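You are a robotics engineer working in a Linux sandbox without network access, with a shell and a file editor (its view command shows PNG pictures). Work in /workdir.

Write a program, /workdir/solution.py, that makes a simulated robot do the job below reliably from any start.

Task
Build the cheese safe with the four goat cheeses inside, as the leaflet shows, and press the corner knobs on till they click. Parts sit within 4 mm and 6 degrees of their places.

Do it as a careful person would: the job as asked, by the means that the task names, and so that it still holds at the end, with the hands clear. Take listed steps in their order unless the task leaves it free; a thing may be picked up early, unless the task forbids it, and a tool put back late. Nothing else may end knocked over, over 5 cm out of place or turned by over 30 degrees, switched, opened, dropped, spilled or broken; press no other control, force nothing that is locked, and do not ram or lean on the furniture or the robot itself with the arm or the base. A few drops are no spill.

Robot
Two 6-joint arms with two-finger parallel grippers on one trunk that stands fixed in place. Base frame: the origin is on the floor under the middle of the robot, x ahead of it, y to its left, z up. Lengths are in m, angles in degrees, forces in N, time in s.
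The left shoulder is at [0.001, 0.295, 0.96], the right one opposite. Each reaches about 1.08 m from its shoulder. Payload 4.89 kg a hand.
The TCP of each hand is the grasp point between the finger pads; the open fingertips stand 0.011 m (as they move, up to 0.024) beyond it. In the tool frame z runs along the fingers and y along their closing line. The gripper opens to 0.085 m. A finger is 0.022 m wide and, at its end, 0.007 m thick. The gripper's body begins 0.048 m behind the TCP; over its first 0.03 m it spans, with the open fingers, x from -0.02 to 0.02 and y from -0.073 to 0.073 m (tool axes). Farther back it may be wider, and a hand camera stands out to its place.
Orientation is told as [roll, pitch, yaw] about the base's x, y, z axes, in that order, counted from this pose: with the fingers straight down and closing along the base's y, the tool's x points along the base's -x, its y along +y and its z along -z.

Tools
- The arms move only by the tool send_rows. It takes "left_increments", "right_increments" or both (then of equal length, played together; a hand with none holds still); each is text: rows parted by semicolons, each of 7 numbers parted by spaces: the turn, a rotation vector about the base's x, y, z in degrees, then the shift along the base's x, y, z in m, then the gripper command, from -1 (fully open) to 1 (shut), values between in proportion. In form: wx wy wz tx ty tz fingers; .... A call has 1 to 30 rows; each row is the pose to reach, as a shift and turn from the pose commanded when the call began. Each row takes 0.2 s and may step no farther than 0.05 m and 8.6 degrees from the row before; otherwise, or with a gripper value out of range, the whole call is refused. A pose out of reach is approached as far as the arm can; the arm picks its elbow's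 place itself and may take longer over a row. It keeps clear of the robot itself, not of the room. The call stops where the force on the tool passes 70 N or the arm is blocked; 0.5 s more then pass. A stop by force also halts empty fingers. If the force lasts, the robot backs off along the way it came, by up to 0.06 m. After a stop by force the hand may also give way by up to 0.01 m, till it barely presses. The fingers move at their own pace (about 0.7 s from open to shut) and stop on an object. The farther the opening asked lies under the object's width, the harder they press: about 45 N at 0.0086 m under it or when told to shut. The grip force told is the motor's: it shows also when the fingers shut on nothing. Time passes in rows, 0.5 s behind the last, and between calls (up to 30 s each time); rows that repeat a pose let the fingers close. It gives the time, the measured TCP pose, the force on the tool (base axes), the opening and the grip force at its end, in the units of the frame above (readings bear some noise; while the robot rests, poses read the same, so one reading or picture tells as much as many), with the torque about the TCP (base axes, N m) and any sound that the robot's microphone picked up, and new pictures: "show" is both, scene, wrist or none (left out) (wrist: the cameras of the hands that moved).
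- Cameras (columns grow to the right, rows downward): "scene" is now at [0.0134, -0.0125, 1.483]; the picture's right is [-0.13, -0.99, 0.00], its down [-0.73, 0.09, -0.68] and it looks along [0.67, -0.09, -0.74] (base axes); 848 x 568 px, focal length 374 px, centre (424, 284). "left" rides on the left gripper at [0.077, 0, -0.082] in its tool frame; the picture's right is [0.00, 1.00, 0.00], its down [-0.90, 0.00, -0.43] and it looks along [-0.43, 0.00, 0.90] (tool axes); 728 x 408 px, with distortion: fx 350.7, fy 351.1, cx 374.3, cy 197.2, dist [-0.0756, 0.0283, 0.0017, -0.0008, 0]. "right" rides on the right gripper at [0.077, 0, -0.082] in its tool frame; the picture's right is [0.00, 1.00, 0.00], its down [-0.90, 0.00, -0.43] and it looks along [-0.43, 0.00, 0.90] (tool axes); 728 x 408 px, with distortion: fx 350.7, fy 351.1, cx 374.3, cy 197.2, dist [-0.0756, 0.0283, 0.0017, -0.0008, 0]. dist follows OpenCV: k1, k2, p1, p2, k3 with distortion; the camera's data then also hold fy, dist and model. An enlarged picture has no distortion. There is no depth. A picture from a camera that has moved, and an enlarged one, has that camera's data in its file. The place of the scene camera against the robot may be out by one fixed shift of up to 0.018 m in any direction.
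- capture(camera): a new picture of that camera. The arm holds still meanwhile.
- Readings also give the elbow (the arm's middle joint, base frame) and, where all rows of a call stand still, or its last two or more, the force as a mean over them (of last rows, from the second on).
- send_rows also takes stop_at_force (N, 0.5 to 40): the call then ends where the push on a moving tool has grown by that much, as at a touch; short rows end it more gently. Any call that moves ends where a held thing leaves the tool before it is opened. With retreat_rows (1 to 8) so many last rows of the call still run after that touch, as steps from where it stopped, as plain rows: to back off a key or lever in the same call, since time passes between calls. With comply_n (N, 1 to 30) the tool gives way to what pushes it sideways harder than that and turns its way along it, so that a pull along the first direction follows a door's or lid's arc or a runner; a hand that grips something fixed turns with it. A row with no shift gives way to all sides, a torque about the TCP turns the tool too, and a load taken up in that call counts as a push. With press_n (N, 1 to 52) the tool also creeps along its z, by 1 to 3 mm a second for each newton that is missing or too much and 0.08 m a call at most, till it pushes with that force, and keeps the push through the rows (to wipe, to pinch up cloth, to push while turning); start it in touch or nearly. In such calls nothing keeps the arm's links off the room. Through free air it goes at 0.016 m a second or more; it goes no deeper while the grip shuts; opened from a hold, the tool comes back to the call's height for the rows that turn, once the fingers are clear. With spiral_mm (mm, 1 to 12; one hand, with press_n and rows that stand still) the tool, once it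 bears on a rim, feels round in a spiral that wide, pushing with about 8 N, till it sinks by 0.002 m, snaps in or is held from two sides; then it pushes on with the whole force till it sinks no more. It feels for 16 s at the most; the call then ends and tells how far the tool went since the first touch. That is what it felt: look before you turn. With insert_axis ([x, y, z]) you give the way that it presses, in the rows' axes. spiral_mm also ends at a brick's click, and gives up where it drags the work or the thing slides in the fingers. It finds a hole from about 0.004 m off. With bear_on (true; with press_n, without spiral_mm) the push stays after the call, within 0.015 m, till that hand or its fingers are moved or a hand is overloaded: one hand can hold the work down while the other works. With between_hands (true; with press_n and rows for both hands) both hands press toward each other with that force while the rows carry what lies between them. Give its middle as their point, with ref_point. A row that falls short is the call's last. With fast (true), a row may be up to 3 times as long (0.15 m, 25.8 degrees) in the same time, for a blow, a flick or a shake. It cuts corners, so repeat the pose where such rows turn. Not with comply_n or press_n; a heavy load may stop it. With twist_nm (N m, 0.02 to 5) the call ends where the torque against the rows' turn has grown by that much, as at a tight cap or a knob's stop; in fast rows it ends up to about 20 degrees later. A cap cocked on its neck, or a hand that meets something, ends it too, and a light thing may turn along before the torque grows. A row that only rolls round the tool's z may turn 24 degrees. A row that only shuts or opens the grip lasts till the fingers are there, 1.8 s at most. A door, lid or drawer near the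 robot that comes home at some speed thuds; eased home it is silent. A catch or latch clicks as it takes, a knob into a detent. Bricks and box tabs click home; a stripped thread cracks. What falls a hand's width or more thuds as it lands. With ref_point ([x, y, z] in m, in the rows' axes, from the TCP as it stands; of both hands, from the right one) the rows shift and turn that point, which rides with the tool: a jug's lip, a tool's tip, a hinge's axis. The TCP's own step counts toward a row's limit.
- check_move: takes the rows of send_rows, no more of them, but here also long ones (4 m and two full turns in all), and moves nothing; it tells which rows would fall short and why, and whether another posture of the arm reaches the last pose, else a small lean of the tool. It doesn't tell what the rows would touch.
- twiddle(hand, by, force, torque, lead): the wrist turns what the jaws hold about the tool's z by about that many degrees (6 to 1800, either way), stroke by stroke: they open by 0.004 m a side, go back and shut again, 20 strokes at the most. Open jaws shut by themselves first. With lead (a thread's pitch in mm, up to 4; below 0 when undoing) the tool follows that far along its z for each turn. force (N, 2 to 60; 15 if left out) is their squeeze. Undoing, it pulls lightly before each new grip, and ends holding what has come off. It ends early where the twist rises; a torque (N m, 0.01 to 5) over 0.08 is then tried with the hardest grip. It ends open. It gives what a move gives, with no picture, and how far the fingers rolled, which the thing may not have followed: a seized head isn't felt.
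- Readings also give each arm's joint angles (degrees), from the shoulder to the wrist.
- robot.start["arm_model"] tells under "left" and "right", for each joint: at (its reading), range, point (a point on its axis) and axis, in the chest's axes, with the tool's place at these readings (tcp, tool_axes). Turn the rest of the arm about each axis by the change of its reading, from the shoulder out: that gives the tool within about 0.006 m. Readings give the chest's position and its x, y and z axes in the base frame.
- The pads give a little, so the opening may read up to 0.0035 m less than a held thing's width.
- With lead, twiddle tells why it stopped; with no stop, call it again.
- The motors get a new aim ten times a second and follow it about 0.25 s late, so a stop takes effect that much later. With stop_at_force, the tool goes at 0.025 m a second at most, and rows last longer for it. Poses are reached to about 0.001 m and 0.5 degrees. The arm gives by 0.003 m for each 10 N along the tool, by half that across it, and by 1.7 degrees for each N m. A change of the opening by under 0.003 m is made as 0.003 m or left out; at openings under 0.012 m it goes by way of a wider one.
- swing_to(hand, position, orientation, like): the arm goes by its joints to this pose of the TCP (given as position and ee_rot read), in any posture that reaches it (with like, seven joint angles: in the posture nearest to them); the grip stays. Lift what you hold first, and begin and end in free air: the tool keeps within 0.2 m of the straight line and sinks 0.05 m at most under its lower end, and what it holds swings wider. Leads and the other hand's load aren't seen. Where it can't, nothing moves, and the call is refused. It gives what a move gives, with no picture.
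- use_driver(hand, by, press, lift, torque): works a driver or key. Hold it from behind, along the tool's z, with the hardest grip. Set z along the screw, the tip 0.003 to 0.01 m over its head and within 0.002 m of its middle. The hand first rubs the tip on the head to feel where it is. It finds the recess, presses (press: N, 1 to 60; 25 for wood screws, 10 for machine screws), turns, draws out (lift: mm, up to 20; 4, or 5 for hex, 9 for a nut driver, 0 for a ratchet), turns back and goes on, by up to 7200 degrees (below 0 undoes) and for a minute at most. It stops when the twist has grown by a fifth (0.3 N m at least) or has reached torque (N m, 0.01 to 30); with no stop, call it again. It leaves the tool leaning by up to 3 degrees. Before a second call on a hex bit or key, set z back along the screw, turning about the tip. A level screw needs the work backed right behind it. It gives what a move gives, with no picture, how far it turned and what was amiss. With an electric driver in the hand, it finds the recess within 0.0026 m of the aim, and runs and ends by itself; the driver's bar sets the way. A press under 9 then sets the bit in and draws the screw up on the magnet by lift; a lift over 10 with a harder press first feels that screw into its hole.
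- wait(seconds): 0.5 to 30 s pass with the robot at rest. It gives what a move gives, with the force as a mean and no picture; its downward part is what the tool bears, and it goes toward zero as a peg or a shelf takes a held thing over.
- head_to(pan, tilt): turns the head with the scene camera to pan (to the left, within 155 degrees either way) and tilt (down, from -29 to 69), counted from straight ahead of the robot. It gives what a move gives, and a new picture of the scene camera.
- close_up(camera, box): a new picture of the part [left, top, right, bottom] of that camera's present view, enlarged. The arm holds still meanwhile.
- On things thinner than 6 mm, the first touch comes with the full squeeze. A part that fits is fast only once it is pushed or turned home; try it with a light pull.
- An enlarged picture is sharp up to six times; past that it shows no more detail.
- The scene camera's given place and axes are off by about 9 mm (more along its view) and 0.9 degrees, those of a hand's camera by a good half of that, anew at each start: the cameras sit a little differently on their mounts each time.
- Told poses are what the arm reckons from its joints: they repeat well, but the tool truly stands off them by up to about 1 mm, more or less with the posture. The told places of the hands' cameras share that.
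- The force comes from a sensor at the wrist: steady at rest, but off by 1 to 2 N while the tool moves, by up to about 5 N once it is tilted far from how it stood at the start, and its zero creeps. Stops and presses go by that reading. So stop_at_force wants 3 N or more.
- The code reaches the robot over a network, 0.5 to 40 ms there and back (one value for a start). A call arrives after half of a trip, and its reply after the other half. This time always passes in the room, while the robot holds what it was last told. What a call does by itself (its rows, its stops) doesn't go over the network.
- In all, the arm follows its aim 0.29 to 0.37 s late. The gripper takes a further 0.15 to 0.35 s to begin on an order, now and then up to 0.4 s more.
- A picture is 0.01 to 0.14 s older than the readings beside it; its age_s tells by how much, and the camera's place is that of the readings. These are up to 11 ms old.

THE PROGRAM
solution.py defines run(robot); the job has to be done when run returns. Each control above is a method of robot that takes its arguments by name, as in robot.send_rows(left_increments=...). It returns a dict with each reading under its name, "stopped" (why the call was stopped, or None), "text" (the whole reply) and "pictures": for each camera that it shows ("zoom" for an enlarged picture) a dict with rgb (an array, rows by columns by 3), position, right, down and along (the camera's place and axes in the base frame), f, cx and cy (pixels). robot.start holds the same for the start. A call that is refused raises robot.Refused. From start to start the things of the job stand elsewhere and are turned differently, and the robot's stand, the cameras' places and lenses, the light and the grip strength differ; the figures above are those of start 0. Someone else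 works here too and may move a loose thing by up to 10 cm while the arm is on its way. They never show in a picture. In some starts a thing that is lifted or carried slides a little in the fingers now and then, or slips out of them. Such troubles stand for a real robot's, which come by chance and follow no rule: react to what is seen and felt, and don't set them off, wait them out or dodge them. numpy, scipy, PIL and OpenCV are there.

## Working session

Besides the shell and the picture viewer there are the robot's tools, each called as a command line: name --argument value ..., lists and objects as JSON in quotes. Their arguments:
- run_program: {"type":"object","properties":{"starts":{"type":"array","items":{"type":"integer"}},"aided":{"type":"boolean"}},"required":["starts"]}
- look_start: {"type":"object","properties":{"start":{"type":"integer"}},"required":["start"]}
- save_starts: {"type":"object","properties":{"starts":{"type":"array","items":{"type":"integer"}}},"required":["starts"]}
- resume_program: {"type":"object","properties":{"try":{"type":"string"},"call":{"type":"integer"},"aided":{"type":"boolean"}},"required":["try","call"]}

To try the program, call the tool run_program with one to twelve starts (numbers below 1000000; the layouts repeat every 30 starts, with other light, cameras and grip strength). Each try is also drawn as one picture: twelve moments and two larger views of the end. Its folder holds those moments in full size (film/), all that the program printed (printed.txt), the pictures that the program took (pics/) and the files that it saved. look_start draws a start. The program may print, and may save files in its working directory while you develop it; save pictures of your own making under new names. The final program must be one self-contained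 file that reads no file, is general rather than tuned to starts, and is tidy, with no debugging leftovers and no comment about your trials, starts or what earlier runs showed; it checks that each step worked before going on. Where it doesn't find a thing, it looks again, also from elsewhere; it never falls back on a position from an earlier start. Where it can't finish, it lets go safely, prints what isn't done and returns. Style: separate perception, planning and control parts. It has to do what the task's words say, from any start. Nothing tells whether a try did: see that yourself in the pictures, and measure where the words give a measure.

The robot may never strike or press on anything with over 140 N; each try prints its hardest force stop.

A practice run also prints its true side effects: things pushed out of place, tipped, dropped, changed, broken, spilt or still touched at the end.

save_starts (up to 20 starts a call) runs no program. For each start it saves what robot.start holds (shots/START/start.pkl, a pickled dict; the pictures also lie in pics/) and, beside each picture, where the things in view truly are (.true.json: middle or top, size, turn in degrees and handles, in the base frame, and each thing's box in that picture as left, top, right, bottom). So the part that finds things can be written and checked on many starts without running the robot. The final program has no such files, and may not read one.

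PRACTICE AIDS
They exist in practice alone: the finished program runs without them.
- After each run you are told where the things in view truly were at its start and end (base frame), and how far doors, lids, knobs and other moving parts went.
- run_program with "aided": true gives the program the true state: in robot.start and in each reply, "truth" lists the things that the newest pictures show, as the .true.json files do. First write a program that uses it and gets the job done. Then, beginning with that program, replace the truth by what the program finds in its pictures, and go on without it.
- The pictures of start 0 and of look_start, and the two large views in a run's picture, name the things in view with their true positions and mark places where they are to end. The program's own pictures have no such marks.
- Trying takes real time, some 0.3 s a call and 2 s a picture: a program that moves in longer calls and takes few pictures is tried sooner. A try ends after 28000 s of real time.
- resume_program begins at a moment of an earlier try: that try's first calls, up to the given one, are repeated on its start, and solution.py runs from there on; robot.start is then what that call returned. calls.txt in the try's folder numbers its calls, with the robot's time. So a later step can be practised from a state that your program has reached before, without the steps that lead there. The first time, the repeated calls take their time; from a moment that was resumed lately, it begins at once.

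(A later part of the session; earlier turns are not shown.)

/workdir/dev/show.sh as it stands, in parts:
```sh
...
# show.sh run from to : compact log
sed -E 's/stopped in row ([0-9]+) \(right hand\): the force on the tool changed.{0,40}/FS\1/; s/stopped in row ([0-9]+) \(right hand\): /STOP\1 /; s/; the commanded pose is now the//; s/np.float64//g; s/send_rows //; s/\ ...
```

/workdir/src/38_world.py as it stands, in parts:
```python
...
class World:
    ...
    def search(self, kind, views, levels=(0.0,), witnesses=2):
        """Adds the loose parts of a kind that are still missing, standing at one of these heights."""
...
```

```bash
cd /workdir; for r in runs/012*; do echo "== $r"; grep -E "mishap|gone|left the tool|pressed from" $r/log.txt | sed -E 's/\[[^]]*\]//g; s/np.float64//g' | cut -c1-150 | uniq | head -12; grep -E " held | loose " $r/log.txt | python3 -c "
import sys,re
n=0
for l in sys.stdin:
    m=re.search(r'\(([-\d. ]+) mm; ([-\d. ]+)\)',l)
    v=[abs(float(x)) for x in m.group(1).split()]; a=[abs(float(x)) for x in m.group(2).split()]
    if (max(v)>2.2 or max(a)>1.5) and n<9: print('   ',l.strip()[:150]); n+=1
"; done
```

```text
== runs/012_start322
    held cheese q 0.97/354 vs grip (-0.6 -0.5 -2.3 mm; -0.5 0.5 0.0) err(0.5 0.3 0.8; yaw -2.1 tilt 0)
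    held post q 0.90/590 vs grip (1.7 0.1 -3.6 mm; 0.1 -0.2 -0.1) err(1.1 -0.4 -0.1; yaw -0.1 tilt 1)
    held roof q 0.97/1797 vs grip (-0.8 -0.9 -2.8 mm; 0.3 -0.3 1.6) err(-0.1 -0.6 0.3; yaw -0.3 tilt 1)
== runs/012_start323
    loose post q 0.96/423 (0.3 0.3 -0.1 mm; 0.0 0.0 -1.7) err(-0.3 0.7 1.0; yaw -0.3 tilt 0)
    held post q 0.97/850 vs grip (0.1 -1.0 -4.7 mm; 0.6 0.0 0.0) err(0.1 -1.7 -0.9; yaw 0.3 tilt 0)
== runs/012_start324
   #145 327.6 send_rows n19    F  M  w 0.0 19.6 stopped in row 6 (right hand): the held thing left the tool; the commanded pose is now the 
  mishap the roof has slipped out of the fingers
    held rack q 0.89/5316 vs grip (-0.6 -0.4 -1.6 mm; -0.4 0.5 -2.1) err(0.3 0.5 0.2; yaw -0.3 tilt 1)
    held cheese q 0.97/321 vs grip (-0.2 0.1 -4.5 mm; -0.0 0.0 0.0) err(0.1 0.9 -0.5; yaw 1.2 tilt 0)
    loose post q 0.93/453 (0.8 -0.2 0.0 mm; 0.0 0.0 -2.1) err(0.1 0.2 1.3; yaw 0.0 tilt 0)
== runs/012_start325
   #31 58.0 send_rows n18    F  M  w 0.0476 0.0 stopped in row 9 (right hand): the held thing left the tool; the commanded pose is now the 
  mishap the cheese has slipped out of the fingers
  mishap the cheese doesn't go in
== runs/012_start326
  mishap the safe isn't where it was
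  pressed from above 0.0006 1
  pressed from above 0.0007 1
  pressed from above 0.0009 1
  pressed from above 0.0008 1
    loose post q 0.95/399 (0.5 0.5 -0.0 mm; 0.0 0.0 -1.7) err(1.4 -0.3 0.5; yaw -0.1 tilt 0)
    held knob q 1.00/69 vs grip (-1.0 -4.2 0.1 mm; 0.0 0.0 -0.0) err(-0.8 -5.0 -5.0; yaw -1.7 tilt 1)
    held knob q 0.92/72 vs grip (2.1 -2.0 1.3 mm; -4.2 -4.2 -0.0) err(152.4 -1.2 -14.3; yaw -0.9 tilt 0)
    held knob q 0.96/69 vs grip (1.0 -0.3 1.0 mm; 1.6 5.8 -0.0) err(153.1 148.7 6.1; yaw -0.8 tilt 0)
== runs/012_start327
  mishap no post can be reached
    held rack q 0.86/4938 vs grip (0.1 0.2 -0.1 mm; 0.2 -0.3 2.4) err(0.5 0.4 0.2; yaw -0.5 tilt 0)
    loose post q 0.90/492 (-54.7 1.3 -0.0 mm; 0.0 0.0 -0.9) err(0.7 0.1 1.0; yaw 0.4 tilt 0)
    loose post q 0.92/408 (-54.3 0.1 0.0 mm; 0.0 0.0 -1.0) err(0.2 -0.7 1.1; yaw 0.0 tilt 0)
== runs/012_start328
    held post q 0.82/626 vs grip (2.6 1.0 -1.5 mm; 0.4 -0.0 -0.3) err(3.5 0.3 -0.6; yaw 0.5 tilt 0)
    held post q 0.92/636 vs grip (-5.8 -0.3 -0.1 mm; -0.1 2.7 -0.1) err(3.5 0.5 -0.8; yaw 0.1 tilt 1)
== runs/012_start329
   #21 37.0 send_rows n16    F  M  w 0.0 24.9 stopped in row 8 (right hand): the held thing left the tool; the commanded pose is now the 
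  mishap the rack has slipped out of the fingers
== runs/012_start330
  pressed from above 0.0009 1
  pressed from above 0.0007 1
  pressed from above 0.0008 1
  mishap the arm fell short of its aim
  pressed from above 0.0011 1
    held knob q 1.00/60 vs grip (-1.3 -4.1 0.2 mm; 0.0 -0.0 0.0) err(270.1 30.4 154.9; yaw 0.1 tilt 0)
    held knob q 1.00/63 vs grip (-0.4 -0.9 0.8 mm; 5.8 -1.6 -0.0) err(-0.6 -3.0 -2.6; yaw -2.0 tilt 1)
    held knob q 0.96/72 vs grip (2.9 -3.1 0.2 mm; 0.0 -0.0 -0.0) err(3.1 -152.4 -2.4; yaw 0.0 tilt 0)
    held knob q 1.00/60 vs grip (2.2 3.7 0.3 mm; -0.0 0.0 -0.0) err(154.0 5.2 -4.0; yaw -0.0 tilt 0)
== runs/012_start331
  mishap the safe isn't where it was
    loose post q 0.92/429 (-54.5 0.9 0.1 mm; 0.0 0.0 -1.1) err(0.1 -0.0 -0.3; yaw 0.2 tilt 0)
    loose post q 0.78/528 (56.0 -1.2 0.1 mm; 0.0 0.0 -2.3) err(0.3 -0.3 -0.1; yaw -0.6 tilt 0)
== runs/012_start332
  mishap the knob doesn't go in
  pressed from above -0.0047 0
  mishap the knob didn't stay in its place
  mishap no knob could be taken
  mishap a knob isn't to be found
    loose rack q 0.90/4697 (-49.4 -16.8 0.7 mm; 0.0 0.0 -0.4) err(-0.2 0.6 1.6; yaw 0.2 tilt 0)
    held cheese q 0.92/306 vs grip (-0.7 -1.0 0.7 mm; -2.1 1.2 0.0) err(0.1 0.8 1.0; yaw 0.5 tilt 0)
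    loose post q 0.93/426 (0.3 0.1 -0.0 mm; 0.0 0.0 -1.9) err(0.6 0.4 2.2; yaw -0.7 tilt 0)
    held knob q 1.00/60 vs grip (-2.0 -7.5 -5.1 mm; -0.0 0.0 0.0) err(-2.6 -8.5 -7.6; yaw -4.4 tilt 1)
    held knob q 0.62/117 vs grip (0.8 3.1 0.5 mm; 0.1 -0.0 -0.0) err(-1.7 -5.1 -7.1; yaw -4.4 tilt 1)
    held knob q 0.80/60 vs grip (-0.9 -3.8 -0.0 mm; 0.0 0.0 0.0) err(-2.5 -10.1 -9.5; yaw -1.5 tilt 42)
    held knob q 0.54/123 vs grip (-1.2 -4.4 -4.9 mm; -0.0 0.0 -0.0) err(-3.8 -14.1 -14.6; yaw -1.5 tilt 42)
    loose knob q 0.73/132 (4.0 16.5 0.0 mm; 0.0 0.0 0.0) err(-0.2 0.3 2.8; yaw 13.6 tilt 85)
    held knob q 0.78/120 vs grip (-1.3 -2.4 -4.8 mm; 0.0 -0.0 -0.0) err(1.8 4.0 -1.8; yaw 26.2 tilt 84)
== runs/012_start333
   #72 144.9 send_rows n20    F  M  w 0.0 27.7 stopped in row 11 (right hand): the held thing left the tool; the commanded pose is now th 
  mishap the post has slipped out of the fingers
  mishap no post can be reached
    loose post q 0.92/489 (-54.9 0.9 0.1 mm; 0.0 0.0 -0.3) err(0.3 0.1 0.6; yaw 0.1 tilt 0)Traceback (most recent call last):
  File "<string>", line 6, in <module>
    v=[abs(float(x)) for x in m.group(1).split()]; a=[abs(float(x)) for x in m.group(2).split()]
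                              ^^^^^^^
AttributeError: 'NoneType' object has no attribute 'group'
Traceback (most recent call last):
  File "<string>", line 6, in <module>
    v=[abs(float(x)) for x in m.group(1).split()]; a=[abs(float(x)) for x in m.group(2).split()]
                              ^^^^^^^
AttributeError: 'NoneType' object has no attribute 'group'
Traceback (most recent call last):
  File "<string>", line 6, in <module>
    v=[abs(float(x)) for x in m.group(1).split()]; a=[abs(float(x)) for x in m.group(2).split()]
                              ^^^^^^^
AttributeError: 'NoneType' object has no attribute 'group'
Traceback (most recent call last):
  File "<string>", line 6, in <module>
    v=[abs(float(x)) for x in m.group(1).split()]; a=[abs(float(x)) for x in m.group(2).split()]
                              ^^^^^^^
AttributeError: 'NoneType' object has no attribute 'group'
```

```bash
cd /workdir; ls; wc -l src/*.py; ls runs | tail -30; ls dev
```

```text
dev
pics
runs
shots
solution.py
src
start0
view
   21 src/00_head.py
  193 src/10_geom.py
  199 src/20_kit.py
  327 src/30_view.py
  169 src/35_find.py
  205 src/38_world.py
  296 src/40_plan.py
  120 src/50_arm.py
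  316 src/60_build.py
 1846 total
009_start304
009_start305
009_start306
010_start305
010_start307
010_start308
011_start310
011_start311
011_start312
011_start313
011_start314
011_start315
011_start316
011_start317
011_start318
011_start319
011_start320
011_start321
012_start322
012_start323
012_start324
012_start325
012_start326
012_start327
012_start328
012_start329
012_start330
012_start331
012_start332
012_start333
a1.py
a2.py
a3.py
a4.py
a5.py
a6.py
a7.py
aligned.pkl
b1.py
b2.py
b3.py
b4.py
b5.py
b6.py
base.py
build.py
c1.py
c10.py
c11.py
c12.py
c13.py
c2.py
c3.py
c4.py
c5.py
c6.py
c7.py
c8.py
c9.py
data.py
e1.py
e2.py
e3.py
e4.py
e5.py
ed.py
events.py
harness.py
kin.py
lib.py
lib0.py
mock.py
mont.py
mount0.pkl
mounts.pkl
p1.py
p2.py
patch_survey.py
rig.py
show.sh
summ.py
summ.txt
t1.py
t10.py
t11.py
t12.py
t13.py
t14.py
t15.py
t2.py
t3.py
t4.py
t5.py
t6.py
t7.py
t8.py
t9.py
tools.py
```

```bash
cd /workdir; cat src/00_head.py src/10_geom.py src/20_kit.py
```

```text
"""Builds the cheese safe of the leaflet with the right arm.

The program has four parts: geometry (the shapes of the kit and of the hand), perception (finding
and measuring things in pictures), planning (grasps and collision-free paths) and control (moving
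the arm and carrying out the leaflet's steps). Lengths are in metres, angles in degrees, forces in
newtons; a pose is a 4 x 4 matrix in the base frame unless its name says otherwise.
"""

import copy
import functools
import itertools
import re
from dataclasses import dataclass

import cv2
import numpy as np
from scipy import ndimage
from scipy.optimize import linear_sum_assignment
from scipy.spatial import ConvexHull
from scipy.spatial.transform import Rotation

# ======================================================================================
# Geometry
# ======================================================================================

X, Y, Z = np.eye(3)


def unit(vector):
    return vector / np.maximum(np.linalg.norm(vector, axis=-1, keepdims=True), 1e-12)


def frame(rotation, position):
    result = np.eye(4)
    result[:3, :3] = rotation
    result[:3, 3] = position
    return result


def shift(vector):
    return frame(np.eye(3), vector)


def turn(rotation_vector):
    return frame(Rotation.from_rotvec(rotation_vector, degrees=True).as_matrix(), (0, 0, 0))


def inverse(pose):
    return frame(pose[:3, :3].T, -pose[:3, :3].T @ pose[:3, 3])


def apply(pose, points):
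    return np.asarray(points) @ pose[:3, :3].T + pose[:3, 3]


def difference(start, end):
    """The turn and the shift, both about the base's axes, that lead from one pose to another."""
    rotation = Rotation.from_matrix(end[:3, :3] @ start[:3, :3].T)
    return rotation.as_rotvec(degrees=True), end[:3, 3] - start[:3, 3]


def displaced(pose, rotation_vector, vector):
    return frame(turn(rotation_vector)[:3, :3] @ pose[:3, :3], pose[:3, 3] + vector)


def yaw_of(pose):
    return np.degrees(np.arctan2(pose[1, 0], pose[0, 0]))


def levelled(pose):
    return shift(pose[:3, 3]) @ turn(yaw_of(pose) * Z)


def distance(first, second):
    return np.linalg.norm(first[:3, 3] - second[:3, 3])


def angle_between(first, second):
    return np.degrees(np.arccos(np.clip(unit(first) @ unit(second), -1, 1)))


class Solid:
    """The convex hull of some points."""

    def __init__(self, points):
        hull = ConvexHull(points)
        self.corners = hull.points[hull.vertices]
        self.triangles = hull.points[hull.simplices]
        self.planes = np.unique(hull.equations.round(7), axis=0)
        self.centre = self.corners.mean(axis=0)
        self.radius = np.linalg.norm(self.corners - self.centre, axis=1).max()
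        normals = hull.equations[:, :3]
        self.edges = np.array([
            [*hull.points[np.delete(hull.simplices[face], corner)], normals[face], normals[other]]
            for face in range(len(normals)) for corner, other in enumerate(hull.neighbors[face])
            if other > face and normals[face] @ normals[other] < 0.9999])

    def gap(self, points):
        """How far points lie outside (a lower bound; negative inside)."""
        return (points @ self.planes[:, :3].T + self.planes[:, 3]).max(axis=-1)

    def hides(self, points, eye, inset):
        """Whether the solid, shrunk by inset, stands between each point and the eye."""
        height = points @ self.planes[:, :3].T + self.planes[:, 3] + inset
        rate = (eye - points) @ self.planes[:, :3].T
        crossing = -height / np.where(np.abs(rate) < 1e-12, 1e-12, rate)
        enter = np.where(rate < 0, crossing, 0).max(axis=1).clip(0)
        return enter < np.where(rate >= 0, crossing, 1).min(axis=1).clip(max=1)


def box(xs, ys, zs):
    return Solid(list(itertools.product(xs, ys, zs)))


def block(half_x, half_y, bottom, top):
    return box((-half_x, half_x), (-half_y, half_y), (bottom, top))


def circle(radius, height, centre=(0, 0), sides=32):
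    angles = np.arange(sides) * 2 * np.pi / sides
    return np.c_[centre[0] + radius * np.cos(angles), centre[1] + radius * np.sin(angles),
                 np.full(sides, height)]


def square(half, height, centre=(0, 0)):
    return np.array([[centre[0] + a * half, centre[1] + b * half, height]
                     for a, b in ((1, 1), (-1, 1), (-1, -1), (1, -1))])


def turned_solid(*profile, sides=32):
    """A convex solid of revolution from (radius, height) pairs."""
    return Solid(np.vstack([circle(radius, height, sides=sides) for radius, height in profile]))


def peg(radius, bottom, top):
    return turned_solid((radius, bottom), (radius, top), sides=16)


class Shape:
    """A union of solids, with marks (closed lines) on faces that look up."""

    PIECE = 0.002

    def __init__(self, solids, marks=()):
        self.solids = solids
        self.marks = marks
        self.corners = np.vstack([solid.corners for solid in solids])
        self.centre = (self.corners.min(axis=0) + self.corners.max(axis=0)) / 2
        self.radius = np.linalg.norm(self.corners - self.centre, axis=1).max()

    def gap(self, points):
        return np.min([solid.gap(points) for solid in self.solids], axis=0)

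    def moved(self, pose):
        return Shape([Solid(apply(pose, solid.corners)) for solid in self.solids],
                     [apply(pose, mark) for mark in self.marks])

    def __add__(self, other):
        return Shape([*self.solids, *other.solids], [*self.marks, *other.marks])

    def skin(self):
        """Points all over the surface, corners first; the larger a solid, the wider apart."""
        points = []
        for solid in self.solids:
            pitch = np.clip(solid.radius / 3, 0.006, 0.014)
            shares = np.linspace(0, 1, int(4 * solid.radius / pitch) + 2)
            weights = np.array([[a, b, 1 - a - b] for a in shares for b in shares if a + b < 1.0001])
            cloud = np.vstack([solid.corners, (weights @ solid.triangles).reshape(-1, 3)])
            first = np.unique(np.round(cloud / pitch), axis=0, return_index=True)[1]
            points.append(cloud[np.union1d(first, np.arange(len(solid.corners)))])
        return np.vstack(points)

    def _cut(self, edges):
        pieces = []
        for start, end, first, second in edges:
            count = int(np.ceil(np.linalg.norm(end - start) / self.PIECE))
            knots = np.linspace(start, end, count + 1)
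            pieces += [[a, b, first, second] for a, b in zip(knots, knots[1:])]
        return np.array(pieces).reshape(-1, 4, 3)

    def pieces(self):
        """Short pieces of the union's edges and marks: two ends and two face normals each."""
        pieces = self._cut(np.vstack([solid.edges for solid in self.solids]))
        middle, first, second = pieces[:, :2].mean(axis=1), pieces[:, 2], pieces[:, 3]
        beside = [self.gap(middle + 1e-4 * unit(way)) < 0
                  for way in (first - 0.5 * second, second - 0.5 * first, first + second)]
        real = (beside[0] == beside[1]) & ~beside[2]
        lines = [[a, b, Z, Z] for mark in self.marks for a, b in zip(mark, np.roll(mark, 1, axis=0))]
        return np.vstack([pieces[real], self._cut(lines)])

    def sharp(self):
        cosine = np.einsum("ij,ij->i", self.pieces[:, 2], self.pieces[:, 3])
        return (cosine < 0.8) | (cosine > 0.99999)

    def outline(self, eye):
        """The ends of the pieces that show as lines from the eye, given in the shape's frame."""
        facing = np.einsum("ij,ikj->ik", eye - self.pieces[:, 0], self.pieces[:, 2:]) > 0
        shown = (facing[:, 0] != facing[:, 1]) | (facing[:, 0] & self.sharp)
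        return self.pieces[shown, 0], self.pieces[shown, 1]

    def hides(self, points, eye, inset):
        hidden = np.zeros(len(points), bool)
        sight = unit(points - eye)
        for solid in self.solids:
            toward = solid.centre - eye
            near = (toward @ toward - (sight @ toward) ** 2 < (solid.radius - inset) ** 2) & ~hidden
            if near.any():
                hidden[near] = solid.hides(points[near], eye, inset)
        return hidden


@dataclass(frozen=True)
class Hold:
    """How the fingers take a part. Heights count from the part's underside."""

    height: float   # middle of the stretch that the pads close on
    depth: float    # how far the fingertips reach past that
    lowest: float   # no fingertip goes lower
    width: float    # the part's width between the pads
    opening: float  # the opening to come and go with
    step: float     # degrees between the directions in which the fingers may close
    leans: tuple    # how far the fingers may lean about that line, toward the camera's side and from it
    squeeze: float = None  # the grip force for a soft part; others get the full grip


@dataclass(frozen=True, eq=False)
class Kind:
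    """A sort of part. Its frame lies in the middle of its underside, with z up."""

    name: str
    shape: Shape         # as the cameras see it
    body: Shape          # a simpler form, to keep clear of
    contrasts: tuple     # (upright solid, height, tone): how a section stands out from around it
    symmetry: float      # it is the same after this turn; 0 if it is round
    slots: tuple = ()    # its places in the safe, in the floor's frame
    hold: Hold = None
    lookalike: float = 0  # it looks much the same after this turn
    echoes: tuple = ()   # and after these shifts
    stand: Shape = None  # what props it up on the board
    travel: float = 0    # the way from where it can first touch the safe to its place
    force: float = 4     # the push with which it is put in
    press: float = 18    # the push that takes it home where it sticks
    aside: float = 0     # how far off its place it is held for the camera to see past it

    @property
    def half_width(self):
        return np.abs(self.body.corners[:, :2]).max()

    @property
    def height(self):
        return self.body.corners[:, 2].max()


LIGHTER, BROWNER = (0.12, 0, 0), (-0.3, 0.25, -0.25)
YELLOWER, GREYER = (0, 0.1, 0), (0, -0.1, 0)
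GREENER, REDDER = (0, 0, 0.15), (0, 0, -0.5)

CORNERS = ((-1, -1), (1, -1), (1, 1), (-1, 1))
POST_PITCH = 0.075
FLOOR_TOP, SLATE_TOP, RACK_TOP, WALL_TOP, ROOF_TOP, PIN_TOP = 0.03, 0.0305, 0.0415, 0.147, 0.157, 0.168


def on_each_side(offset):
    """A place at the front of the safe, and the same at its right, back and left."""
    return tuple(turn(angle * Z) @ shift(offset) for angle in (0, 90, 180, 270))


def in_each_corner(pitch, height):
    return tuple(shift((a * pitch, b * pitch, height)) for a, b in CORNERS)


def describe_floor():
    plate, slate = block(0.095, 0.095, 0, FLOOR_TOP), block(0.063, 0.063, FLOOR_TOP, SLATE_TOP)
    holes = [square(0.0061, FLOOR_TOP, (a * POST_PITCH, b * POST_PITCH)) for a, b in CORNERS]
    return Kind("floor", Shape([plate], [square(0.063, SLATE_TOP), *holes]), Shape([plate]),
                ((plate, FLOOR_TOP, YELLOWER), (slate, SLATE_TOP, GREYER)), symmetry=90)


def describe_rack():
    slats = [box((-0.062, 0.062), (y - 0.0055, y + 0.0055), (0.007, 0.011))
             for y in np.linspace(-0.0565, 0.0565, 8)]
    handle = [turned_solid((0.006, 0.011), (0.006, 0.05)),
              turned_solid((0.006, 0.05), (0.008, 0.057), (0.008, 0.0666), (0.004, 0.069))]
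    grate = block(0.062, 0.062, 0, 0.011)
    return Kind("rack", Shape(slats + handle), Shape([grate, peg(0.008, 0.011, 0.069)]),
                ((grate, 0.011, YELLOWER),), symmetry=180, lookalike=90, slots=(shift(SLATE_TOP * Z),),
                echoes=(0.016 * Y, -0.016 * Y),
                hold=Hold(0.062, 0.012, 0.02, 0.016, 0.04, 15, (-30, 30)))


def describe_cheese():
    wheel = turned_solid((0.0232, 0), (0.025, 0.005), (0.025, 0.017), (0.0235, 0.0213), (0.0231, 0.0218),
                         (0.0225, 0.022))
    return Kind("cheese", Shape([wheel]), Shape([peg(0.025, 0, 0.022)]), ((wheel, 0.018, LIGHTER),),
                symmetry=0, slots=in_each_corner(0.033, RACK_TOP), force=3,
                hold=Hold(0.012, 0.008, 0.004, 0.0496, 0.062, 15, (-45, 45), squeeze=6))


def describe_post():
    """The grooves face +x and +y."""
    span = (0.019, 0.136)
    column = [box((-0.01, 0.005), (-0.01, 0.005), span), box((0.005, 0.01), (-0.01, -0.004), span),
              box((-0.01, -0.004), (0.005, 0.01), span), box((0.004, 0.01), (0.004, 0.01), span)]
    tenon = Solid(np.vstack([square(0.0045, 0), square(0.006, 0.003), square(0.006, 0.019)]))
    pin = turned_solid((0.004, 0.136), (0.004, 0.154), (0.00225, 0.157))
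    shaft, socket = block(0.01, 0.01, *span), block(0.015, 0.015, 0, 0.016)
    return Kind("post", Shape([*column, tenon, pin]), Shape([shaft, tenon, peg(0.004, 0.136, 0.157)]),
                ((socket, 0.004, BROWNER), (socket, 0.014, BROWNER),
                 (shaft, 0.03, LIGHTER), (shaft, 0.08, YELLOWER), (shaft, 0.134, LIGHTER)),
                symmetry=360, lookalike=90, slots=on_each_side((-POST_PITCH, -POST_PITCH, 0.011)),
                hold=Hold(0.122, 0.013, 0.03, 0.02, 0.036, 90, (-30, 30)),
                stand=Shape([socket]), travel=0.019, force=8)


def describe_panel(name, tone, slots, symmetry, trim=()):
    """The panel runs along x, and -y is its outer side."""
    rails = [block(0.056, 0.0035, 0, 0.012), block(0.056, 0.0035, 0.105, 0.117)]
    stiles = [Solid([[side * x, face * (0.0035 - bevel), z] for face in (-1, 1)
                     for z, bevel in ((0, 0.0015), (0.003, 0), (0.114, 0), (0.117, 0.0015))
                     for x in (0.056, 0.0693 - bevel)]) for side in (-1, 1)]
    clips = [box((x - 0.01, x + 0.01), (-0.01, 0.01), (0, 0.013)) for x in (-0.05, 0.05)]
    joints = [np.array([(x, -0.003, 0.117), (x, 0.003, 0.117)]) for x in (-0.056, 0.056)]
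    sheet = block(0.0693, 0.0035, 0, 0.117)
    return Kind(name, Shape([*rails, *stiles, *trim], joints), Shape([sheet, *trim]),
                ((sheet, 0.007, tone), (sheet, 0.112, tone), *((stile, 0.06, tone) for stile in stiles)),
                symmetry, slots, lookalike=180,
                echoes=tuple(step * 0.0045 * X for step in (-3, -2, -1, 1, 2, 3)),
                hold=Hold(0.111, 0.012, 0.03, 0.007, 0.026, 180, (-25, 25)), stand=Shape(clips),
                travel=WALL_TOP - FLOOR_TOP, force=8)


def describe_roof():
    plate = block(0.095, 0.095, 0, 0.01)
    handle = [turned_solid((0.009, 0.01), (0.009, 0.02)),
              turned_solid((0.009, 0.02), (0.014, 0.024), (0.014, 0.036), (0.009, 0.04))]
    holes = [circle(0.0046, 0.01, (a * POST_PITCH, b * POST_PITCH), 16) for a, b in CORNERS]
    return Kind("roof", Shape([plate, *handle], [circle(0.015, 0.01), *holes]),
                Shape([plate, peg(0.014, 0.01, 0.04)]),
                ((plate, 0.01, YELLOWER), (handle[1], 0.032, BROWNER)), symmetry=90,
                slots=(shift(WALL_TOP * Z),), hold=Hold(0.03, 0.01, 0.014, 0.028, 0.05, 5, (-60, -30)),
                travel=PIN_TOP - WALL_TOP, force=12, aside=0.1)


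def describe_knob():
    dome = [(0.00985 * np.cos(angle), 0.012 + 0.011 * np.sin(angle))
            for angle in np.radians((0, 18, 36, 54, 72, 85))]
    cap = turned_solid((0.00985, 0), *dome)
    return Kind("knob", Shape([cap]), Shape([peg(0.01, 0, 0.023)]), ((cap, 0.011, BROWNER),),
                symmetry=0, slots=in_each_corner(POST_PITCH, ROOF_TOP),
                hold=Hold(0.008, 0.005, 0.003, 0.0197, 0.038, 15, (-25, 25)),
                travel=PIN_TOP - ROOF_TOP, force=12, press=30)


LABEL = box((-0.031, 0.031), (-0.0038, -0.003), (0.106, 0.116))
CATCH = box((-0.004, 0.004), (-0.0135, -0.003), (0.002, 0.01))
WALLS = on_each_side((0, -POST_PITCH, FLOOR_TOP))

FLOOR = describe_floor()
RACK = describe_rack()
CHEESE = describe_cheese()
POST = describe_post()
PANEL = describe_panel("gauze panel", GREENER, WALLS[1:], 180)
FRONT = describe_panel("front panel", REDDER, WALLS[:1], 360, (LABEL, CATCH))
ROOF = describe_roof()
KNOB = describe_knob()
LEAFLET_STEPS = (RACK, CHEESE, POST, PANEL, FRONT, ROOF, KNOB)

DOWN = turn(180 * Y)
CAMERA_PLACE = np.array([0.077, 0, -0.082])
FULL_OPENING = 0.085
FINGER_HALF_WIDTH = 0.011


def fingertip(opening):
    """How far the fingertips stand beyond the tool's centre; they move on an arc."""
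    return np.sqrt(0.0575 ** 2 - (opening / 2 - 0.0055) ** 2) - 0.033


def open_pads():
    """The pads of the open fingers as the hand's camera sees them: rubber and backing, with round ends."""
    tip, radius = 0.0103, 0.005
    side = [(FINGER_HALF_WIDTH, tip - 0.0375),
            *((FINGER_HALF_WIDTH - radius * (1 - np.cos(angle)), tip - radius * (1 - np.sin(angle)))
              for angle in np.radians((0, 30, 60, 90)))]
    return Shape([Solid([(a * x, b * (FULL_OPENING / 2 + y), z) for a in (-1, 1) for x, z in side for y in layer])
                  for b in (-1, 1) for layer in ((0, 0.0012), (0.0014, 0.0064))])


@functools.lru_cache(maxsize=None)
def fingers(opening):
    """The two fingers in the tool's frame: pad, finger and links of each."""
    tip, inner = fingertip(opening), opening / 2
    pad = [(FINGER_HALF_WIDTH, inner + y, tip + z) for y in (0, 0.007) for z in (0, -0.0375)]
    finger = [(x, inner + y, tip + z) for x, y, z in (
        (0.008, 0.007, -0.008), (0.008, 0.013, -0.016), (0.0135, 0.001, -0.039), (0.0135, 0.013, -0.039),
        (0.0135, 0.031, -0.047), (0.0135, 0.031, -0.058), (0.0135, 0.001, -0.058))]
    links = [(0.02, y, z) for y, z in ((inner + 0.003, tip - 0.04), (inner + 0.013, tip - 0.042),
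                                       (inner + 0.013, tip - 0.05), (0.021, -0.08), (0.006, -0.08),
                                       (0.006, -0.072))]
    return Shape([Solid([(a * x, side * y, z) for a in (-1, 1) for x, y, z in piece])
                  for side in (-1, 1) for piece in (pad, finger, links)])


@functools.lru_cache(maxsize=None)
def hand(opening):
    """The whole hand in the tool's frame: fingers, palm, body and camera."""
    camera = apply(shift(CAMERA_PLACE) @ turn(-25.4 * Y), block(0.022, 0.026, -0.032, 0.004).corners)
    return fingers(opening) + Shape([block(0.02, 0.04, -0.08, -0.048), peg(0.04, -0.15, -0.075), Solid(camera)])
```

```bash
cd /workdir; cat src/30_view.py
```

```text
# ======================================================================================
# Perception
# ======================================================================================

class View:
    """A picture, its camera, and the hand that stood in front of the camera."""

    DIRECTIONS = 8
    UNSEEN = -10000  # the pixel of a point that isn't in front of the camera

    def __init__(self, picture, mount=np.eye(4), hand=()):
        self.rgb = np.asarray(picture["rgb"], np.float32)
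        axes = np.column_stack([picture["right"], picture["down"], picture["along"]])
        self.told = frame(Rotation.from_matrix(axes).as_matrix(), picture["position"])
        self.mount = mount
        self.hand = list(hand)
        self.focal = np.array([picture["f"], picture.get("fy", picture["f"])])
        self.middle = np.array([picture["cx"], picture["cy"]]) - 0.5
        self.distortion = picture.get("dist")
        self.size = np.array(self.rgb.shape[1::-1])

    @property
    def pose(self):
        return self.told @ self.mount

    def pixels(self, local):
        """The pixels of points in the camera's frame."""
        depth = np.maximum(local[..., 2], 1e-3)
        x, y = (local[..., 0] / depth).clip(-2, 2), (local[..., 1] / depth).clip(-2, 2)
        if self.distortion is not None:
            k1, k2, p1, p2, k3 = self.distortion
            r2 = x * x + y * y
            scale = 1 + r2 * (k1 + r2 * (k2 + r2 * k3))
            x, y = (x * scale + 2 * p1 * x * y + p2 * (r2 + 2 * x * x),
                    y * scale + p1 * (r2 + 2 * y * y) + 2 * p2 * x * y)
        pixels = np.stack([x, y], axis=-1) * self.focal + self.middle
        return np.where(local[..., 2:] > 0.01, pixels, self.UNSEEN)

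    def project(self, points):
        return self.pixels(apply(inverse(self.pose), points))

    def contains(self, pixels, border=3):
        return ((pixels >= border) & (pixels <= self.size - 1 - border)).all(axis=-1)

    def hidden(self, points, bodies):
        """Whether the hand or one of the bodies, (shape, pose) pairs, hides each point."""
        hidden = np.zeros(len(points), bool)
        eye = self.pose[:3, 3]
        sights = unit(points - eye)
        for shape, pose in [*self.hand, *bodies]:
            toward = apply(pose, shape.centre) - eye
            if (toward @ toward - (sights @ toward) ** 2).min(initial=1) < (shape.radius + 0.001) ** 2:
                back = inverse(pose)
                hidden |= shape.hides(apply(back, points), apply(back, eye), -0.001)
        return hidden

    def channels(self):
        """Brightness and two colour differences, each scaled so that its grain has a slope of about 1."""
        red, green, blue = np.moveaxis(self.rgb, -1, 0)
        channels = np.dstack([(red + green + blue) / 3, red - green, green - blue])
        slopes = np.gradient(cv2.GaussianBlur(channels, (0, 0), 0.5, sigmaY=1.2), axis=1)[::3, ::3]
        grain = np.percentile(np.abs(slopes), 35, axis=(0, 1)) / 0.454
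        return channels / np.maximum(grain, 0.3).astype(np.float32)

    def edge_maps(self):
        """For each direction, how clearly an edge that faces this way passes near each pixel."""
        down, across = np.gradient(cv2.GaussianBlur(self.channels, (0, 0), 0.8), axis=(0, 1))
        slopes = ((across + 1j * down) ** 2).sum(axis=2)
        doubled = np.exp(-2j * np.pi * np.arange(self.DIRECTIONS) / self.DIRECTIONS).astype(np.complex64)
        clear = clarity(np.sqrt(np.abs(slopes)))
        return np.array([cv2.blur(clear * (unit_slopes.real.clip(0) ** 2), (3, 3))
                         for unit_slopes in doubled[:, None, None] * (slopes / (np.abs(slopes) + 1e-6))])

    def uncovered(self):
        """1 where the picture shows the room, 0 where it shows the hand."""
        mask = np.ones(self.rgb.shape[:2], np.float32)
        for shape, pose in self.hand:
            for solid in shape.solids:
                pixels = self.project(apply(pose, solid.corners)).round().astype(np.int32)
                if pixels.min() > self.UNSEEN:
                    cv2.fillConvexPoly(mask, cv2.convexHull(pixels), 0)
        return cv2.erode(mask, np.ones((7, 7)))

    def tones(self):
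        """Lightness, yellowness and greenness. Their differences don't depend on exposure or colour cast."""
        red, green, blue = np.moveaxis(np.log(cv2.GaussianBlur(self.rgb, (0, 0), 0.8) + 12), -1, 0)
        return np.dstack([(red + green + blue) / 3, (red + green) / 2 - blue, green - red])

    def sample(self, image, points):
        return cv2.remap(image, self.project(points).astype(np.float32), None, cv2.INTER_LINEAR)

    def tones_at(self, points, bodies):
        """The tones of those points that the picture shows."""
        shown = self.contains(self.project(points)) & ~self.hidden(points, bodies)
        return self.sample(self.tones, points[None])[0, shown]


def clarity(slope):
    """From 0 for a slope that may be grain to 1 for a sharp edge."""
    return (slope > 5) * slope / (slope + 12)


class EdgeSamples:
    """Points on a shape's visible outline, and the picture's edges on a line across each."""

    STEP = 0.5

    def __init__(self, view, shape, pose, others, reach=None, count=400):
        self.view, self.pose = view, pose
        eye = apply(inverse(pose), view.pose[:3, 3])
        starts, ends = shape.outline(eye)
        from_px, to_px = view.project(apply(pose, starts)), view.project(apply(pose, ends))
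        lengths = np.linalg.norm(to_px - from_px, axis=1) * view.contains(from_px) * view.contains(to_px)
        totals = np.cumsum(lengths)
        self.spacing = max(3.0, totals[-1] / count)
        marks = np.arange(1.0, totals[-1], self.spacing)
        index = np.searchsorted(totals, marks)
        share = ((totals[index] - marks) / lengths[index])[:, None]
        self.points = ends[index] + share * (starts[index] - ends[index])
        if not len(marks):
            return
        shown = ~shape.hides(self.points, eye, 1e-4) & ~view.hidden(apply(pose, self.points), others)
        self.points = self.points[shown]
        along = unit(to_px - from_px)[index[shown]]
        self.normals = along[:, ::-1] * (1, -1)
        self.origins = view.project(apply(pose, self.points))
        if reach and shown.any():
            self.pixel = np.linalg.norm(self.points - eye, axis=1).mean() / view.focal[0]
            self._scan(along, min(60.0, reach / self.pixel + 2.0))

    def support(self, shifts):
        """How much of the outline lies near edges of the picture after each of these shifts."""
        pixels = self.view.project(apply(self.pose, self.points + shifts[:, None])).round().astype(int)
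        columns, rows = np.moveaxis(pixels.clip(0, self.view.size - 1), -1, 0)
        angles = np.arctan2(self.normals[:, 1], self.normals[:, 0])
        directions = np.round(angles / np.pi * View.DIRECTIONS).astype(int) % View.DIRECTIONS
        return self.spacing * self.view.edge_maps[directions, rows, columns].sum(axis=1)

    def _scan(self, along, span):
        """Finds the colour steps on each line: their offsets in pixels and their strengths."""
        steps = np.arange(-int(span / self.STEP) - 6, int(span / self.STEP) + 7) * self.STEP
        lines = self.origins[:, None] + steps[:, None] * self.normals[:, None]
        profile = np.mean([
            cv2.remap(self.view.channels, (lines + side * along[:, None]).astype(np.float32), None,
                      cv2.INTER_CUBIC, borderMode=cv2.BORDER_REPLICATE)
            for side in (-1.5, 0.0, 1.5)], axis=0)
        slope = ndimage.gaussian_filter1d(profile, 1.5, axis=1, order=1) / self.STEP
        slope = np.linalg.norm(slope, axis=2)[:, 5:-5]
        before, here, after = slope[:, :-2], slope[:, 1:-1], slope[:, 2:]
        peak = (here > before) & (here >= after)
        bend = np.minimum(before - 2 * here + after, -1e-6)
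        self.offsets = steps[6:-6] + self.STEP * (0.5 * (before - after) / bend).clip(-1, 1)
        self.strengths = peak * clarity(here)

    def predicted(self, pose, camera=None):
        """Where the points fall on their lines for another pose of the shape or the camera."""
        camera = self.view.pose if camera is None else camera
        pixels = self.view.pixels(apply(inverse(camera) @ pose, self.points))
        return np.einsum("ij,ij->i", pixels - self.origins, self.normals)

    def match(self, predicted, width):
        """The miss to the likeliest edge of each point, and how far that edge is trusted."""
        misses = self.offsets - predicted[:, None]
        likely = self.strengths * np.exp(-0.5 * (misses / width) ** 2)
        best = np.arange(len(misses)), likely.argmax(axis=1)
        return misses[best], likely[best]


def adjust(sample, place, spread, reaches):
    """Finds the parameters that bring outlines onto the pictures' edges.

    sample(parameters, reach) gives EdgeSamples, place(parameters, samples) their predicted offsets,
    and spread is each parameter's standard deviation about zero. Returns the parameters, and for
    each view the pixels of outline that lie on an edge and those that show at all.
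    """
    spread = np.asarray(spread, float)
    free = np.flatnonzero(spread)
    values = np.zeros(len(spread))
    for reach in reaches:
        groups = [group for group in sample(values, reach) if len(group.points) > 4]
        if not groups:
            return values, np.zeros(0), np.zeros(0)
        slopes = []
        for group in groups:
            base = place(values, group)
            slopes.append(np.column_stack([
                (place(values + 0.01 * spread * np.eye(len(spread))[k], group) - base) / 0.01
                for k in free]))
        for narrowing in (0.6, 0.6, 0.45, 0.45, 0.3, 0.3, 0.2, 0.2):
            normal, pull = np.eye(len(free)), -values[free] / spread[free]
            for group, slope in zip(groups, slopes):
                width = max(1.0, narrowing * reach / group.pixel)
                misses, trust = group.match(place(values, group), width)
                weights = trust / (4 * width ** 2)
                normal += slope.T @ (slope * weights[:, None])
                pull += slope.T @ (misses * weights)
            values[free] += np.linalg.solve(normal, pull) * spread[free]
    matched = []
    for group in groups:
        width = max(1.0, 0.0004 / group.pixel)
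        misses, trust = group.match(place(values, group), width)
        matched.append(group.spacing * np.sum((np.abs(misses) < width) & (trust > 0.12)))
    return values, np.array(matched), np.array([group.spacing * len(group.points) for group in groups])


@dataclass(eq=False)
class Fit:
    pose: np.ndarray
    matched: np.ndarray  # for each view, the pixels of outline that lie on edges
    shown: np.ndarray    # and all that it shows

    @property
    def length(self):
        return self.shown.sum()

    @property
    def quality(self):
        return self.matched.sum() / max(self.length, 1)

    @property
    def convincing(self):
        return self.quality > 0.6 and self.length > 40

    @property
    def evidence(self):
        return self.length * (self.quality - 0.55)

    def witnesses(self, length):
        """How many views show at least that much of the outline, and bear it out."""
        return np.sum((self.shown > length) & (self.matched > 0.55 * self.shown))


def best_of(fits):
    return max(fits, key=lambda fit: fit.evidence)


def snap(shape, guesses, views, others, span=0.016, pitch=0.002):
    """The level shift of one of the guessed poses that puts most of the outline near edges."""
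    offsets = np.arange(-span, span + pitch / 2, pitch)
    shifts = np.array(list(itertools.product(offsets, offsets, (0.0,))))
    scores = np.zeros((len(guesses), len(shifts)))
    for guess, score in zip(guesses, scores):
        groups = [EdgeSamples(view, shape, guess, others, count=120) for view in views]
        groups = [group for group in groups if len(group.points)]
        score += sum(group.support(shifts) for group in groups)
        score /= 20 + sum(group.spacing * len(group.points) for group in groups)
    guess, index = np.unravel_index(scores.argmax(), scores.shape)
    return guesses[guess] @ shift(shifts[index])


def fit_shape(shape, guess, views, spread, others=(), axes=None, reaches=(0.005, 0.002, 0.001)):
    """Refines a pose. spread holds its three shifts and three turns about axes (or its own)."""
    axes = guess if axes is None else axes
    relative = inverse(axes) @ guess

    def posed(values):
        return axes @ shift(values[:3]) @ turn(values[3:]) @ relative

    values, *support = adjust(
        lambda values, reach: [EdgeSamples(view, shape, posed(values), others, reach) for view in views],
        lambda values, group: group.predicted(posed(values)), spread, reaches)
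    return Fit(posed(values), *support)


def align(view, sights):
    """Takes out a view's own small turn, by known things: (shape, pose, the bodies around it)."""
    values = adjust(
        lambda values, reach: [EdgeSamples(view, *sight, reach, count=100) for sight in sights],
        lambda values, group: group.predicted(group.pose, view.pose @ turn(values)), (0.25, 0.25, 0.25),
        (0.002,))[0]
    view.mount = view.mount @ turn(values)


def fit_mount(shape, guess, views, doubt):
    """Corrects the views' mount, whose place is off by about doubt, by a shape that stands still."""
    mount = views[0].mount

    def posed(values):
        return guess @ shift(values[:3]) @ turn(values[3:6])

    def mounted(values):
        return mount @ shift(values[6:9]) @ turn(values[9:])

    def sample(values, reach):
        for view in views:
            view.mount = mounted(values)
        return [EdgeSamples(view, shape, posed(values), (), reach) for view in views]

    values, *support = adjust(
        sample, lambda values, group: group.predicted(posed(values), group.view.told @ mounted(values)),
        (0.01, 0.01, 0.01, 0.2, 0.2, 2.0, doubt, doubt, doubt, 0.7, 0.7, 0.7), (0.02, 0.012, 0.005, 0.002, 0.001))
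    for view in views:
        view.mount = mounted(values)
    return Fit(posed(values), *support)


def fit_pads(views):
    """Where the open pads seem to be, in the tool's frame, in views of the hand's camera."""
    views = [copy.copy(view) for view in views]
    for view in views:
        (_, tool), = view.hand
        view.told, view.hand = inverse(tool) @ view.told, []
    pads = open_pads()
    starts = itertools.product((-0.0015, 0.0015), (-0.001, 0.001), np.arange(-0.013, 0.014, 0.002))
    rough = best_of(fit_shape(pads, shift(start), views[:1], (0.001, 0.001, 0.001, 0, 0, 0), reaches=(0.002, 0.001))
                    for start in starts)
    return fit_shape(pads, rough.pose, views, (0.001, 0.001, 0.001, 0, 0, 0), reaches=(0.001, 0.0005))


def calibrate(shape, guess, views):
    """Sets the true mount of the hand's camera in its views, and fits the shape that they show.

    The shape tells how the camera is turned; the pads tell better where it sits.
    """
    fit = fit_mount(shape, guess, views, 0.006)
    pads = fit_pads(views)
    note("pads", pads.pose[:3, 3], pads.quality)
    if pads.quality < 0.3:
        return fit
    for view in views:
        (_, tool), = view.hand
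        view.mount = inverse(view.told) @ tool @ inverse(pads.pose) @ inverse(tool) @ view.pose
    return fit_mount(shape, fit.pose, views, 0.0002)
```

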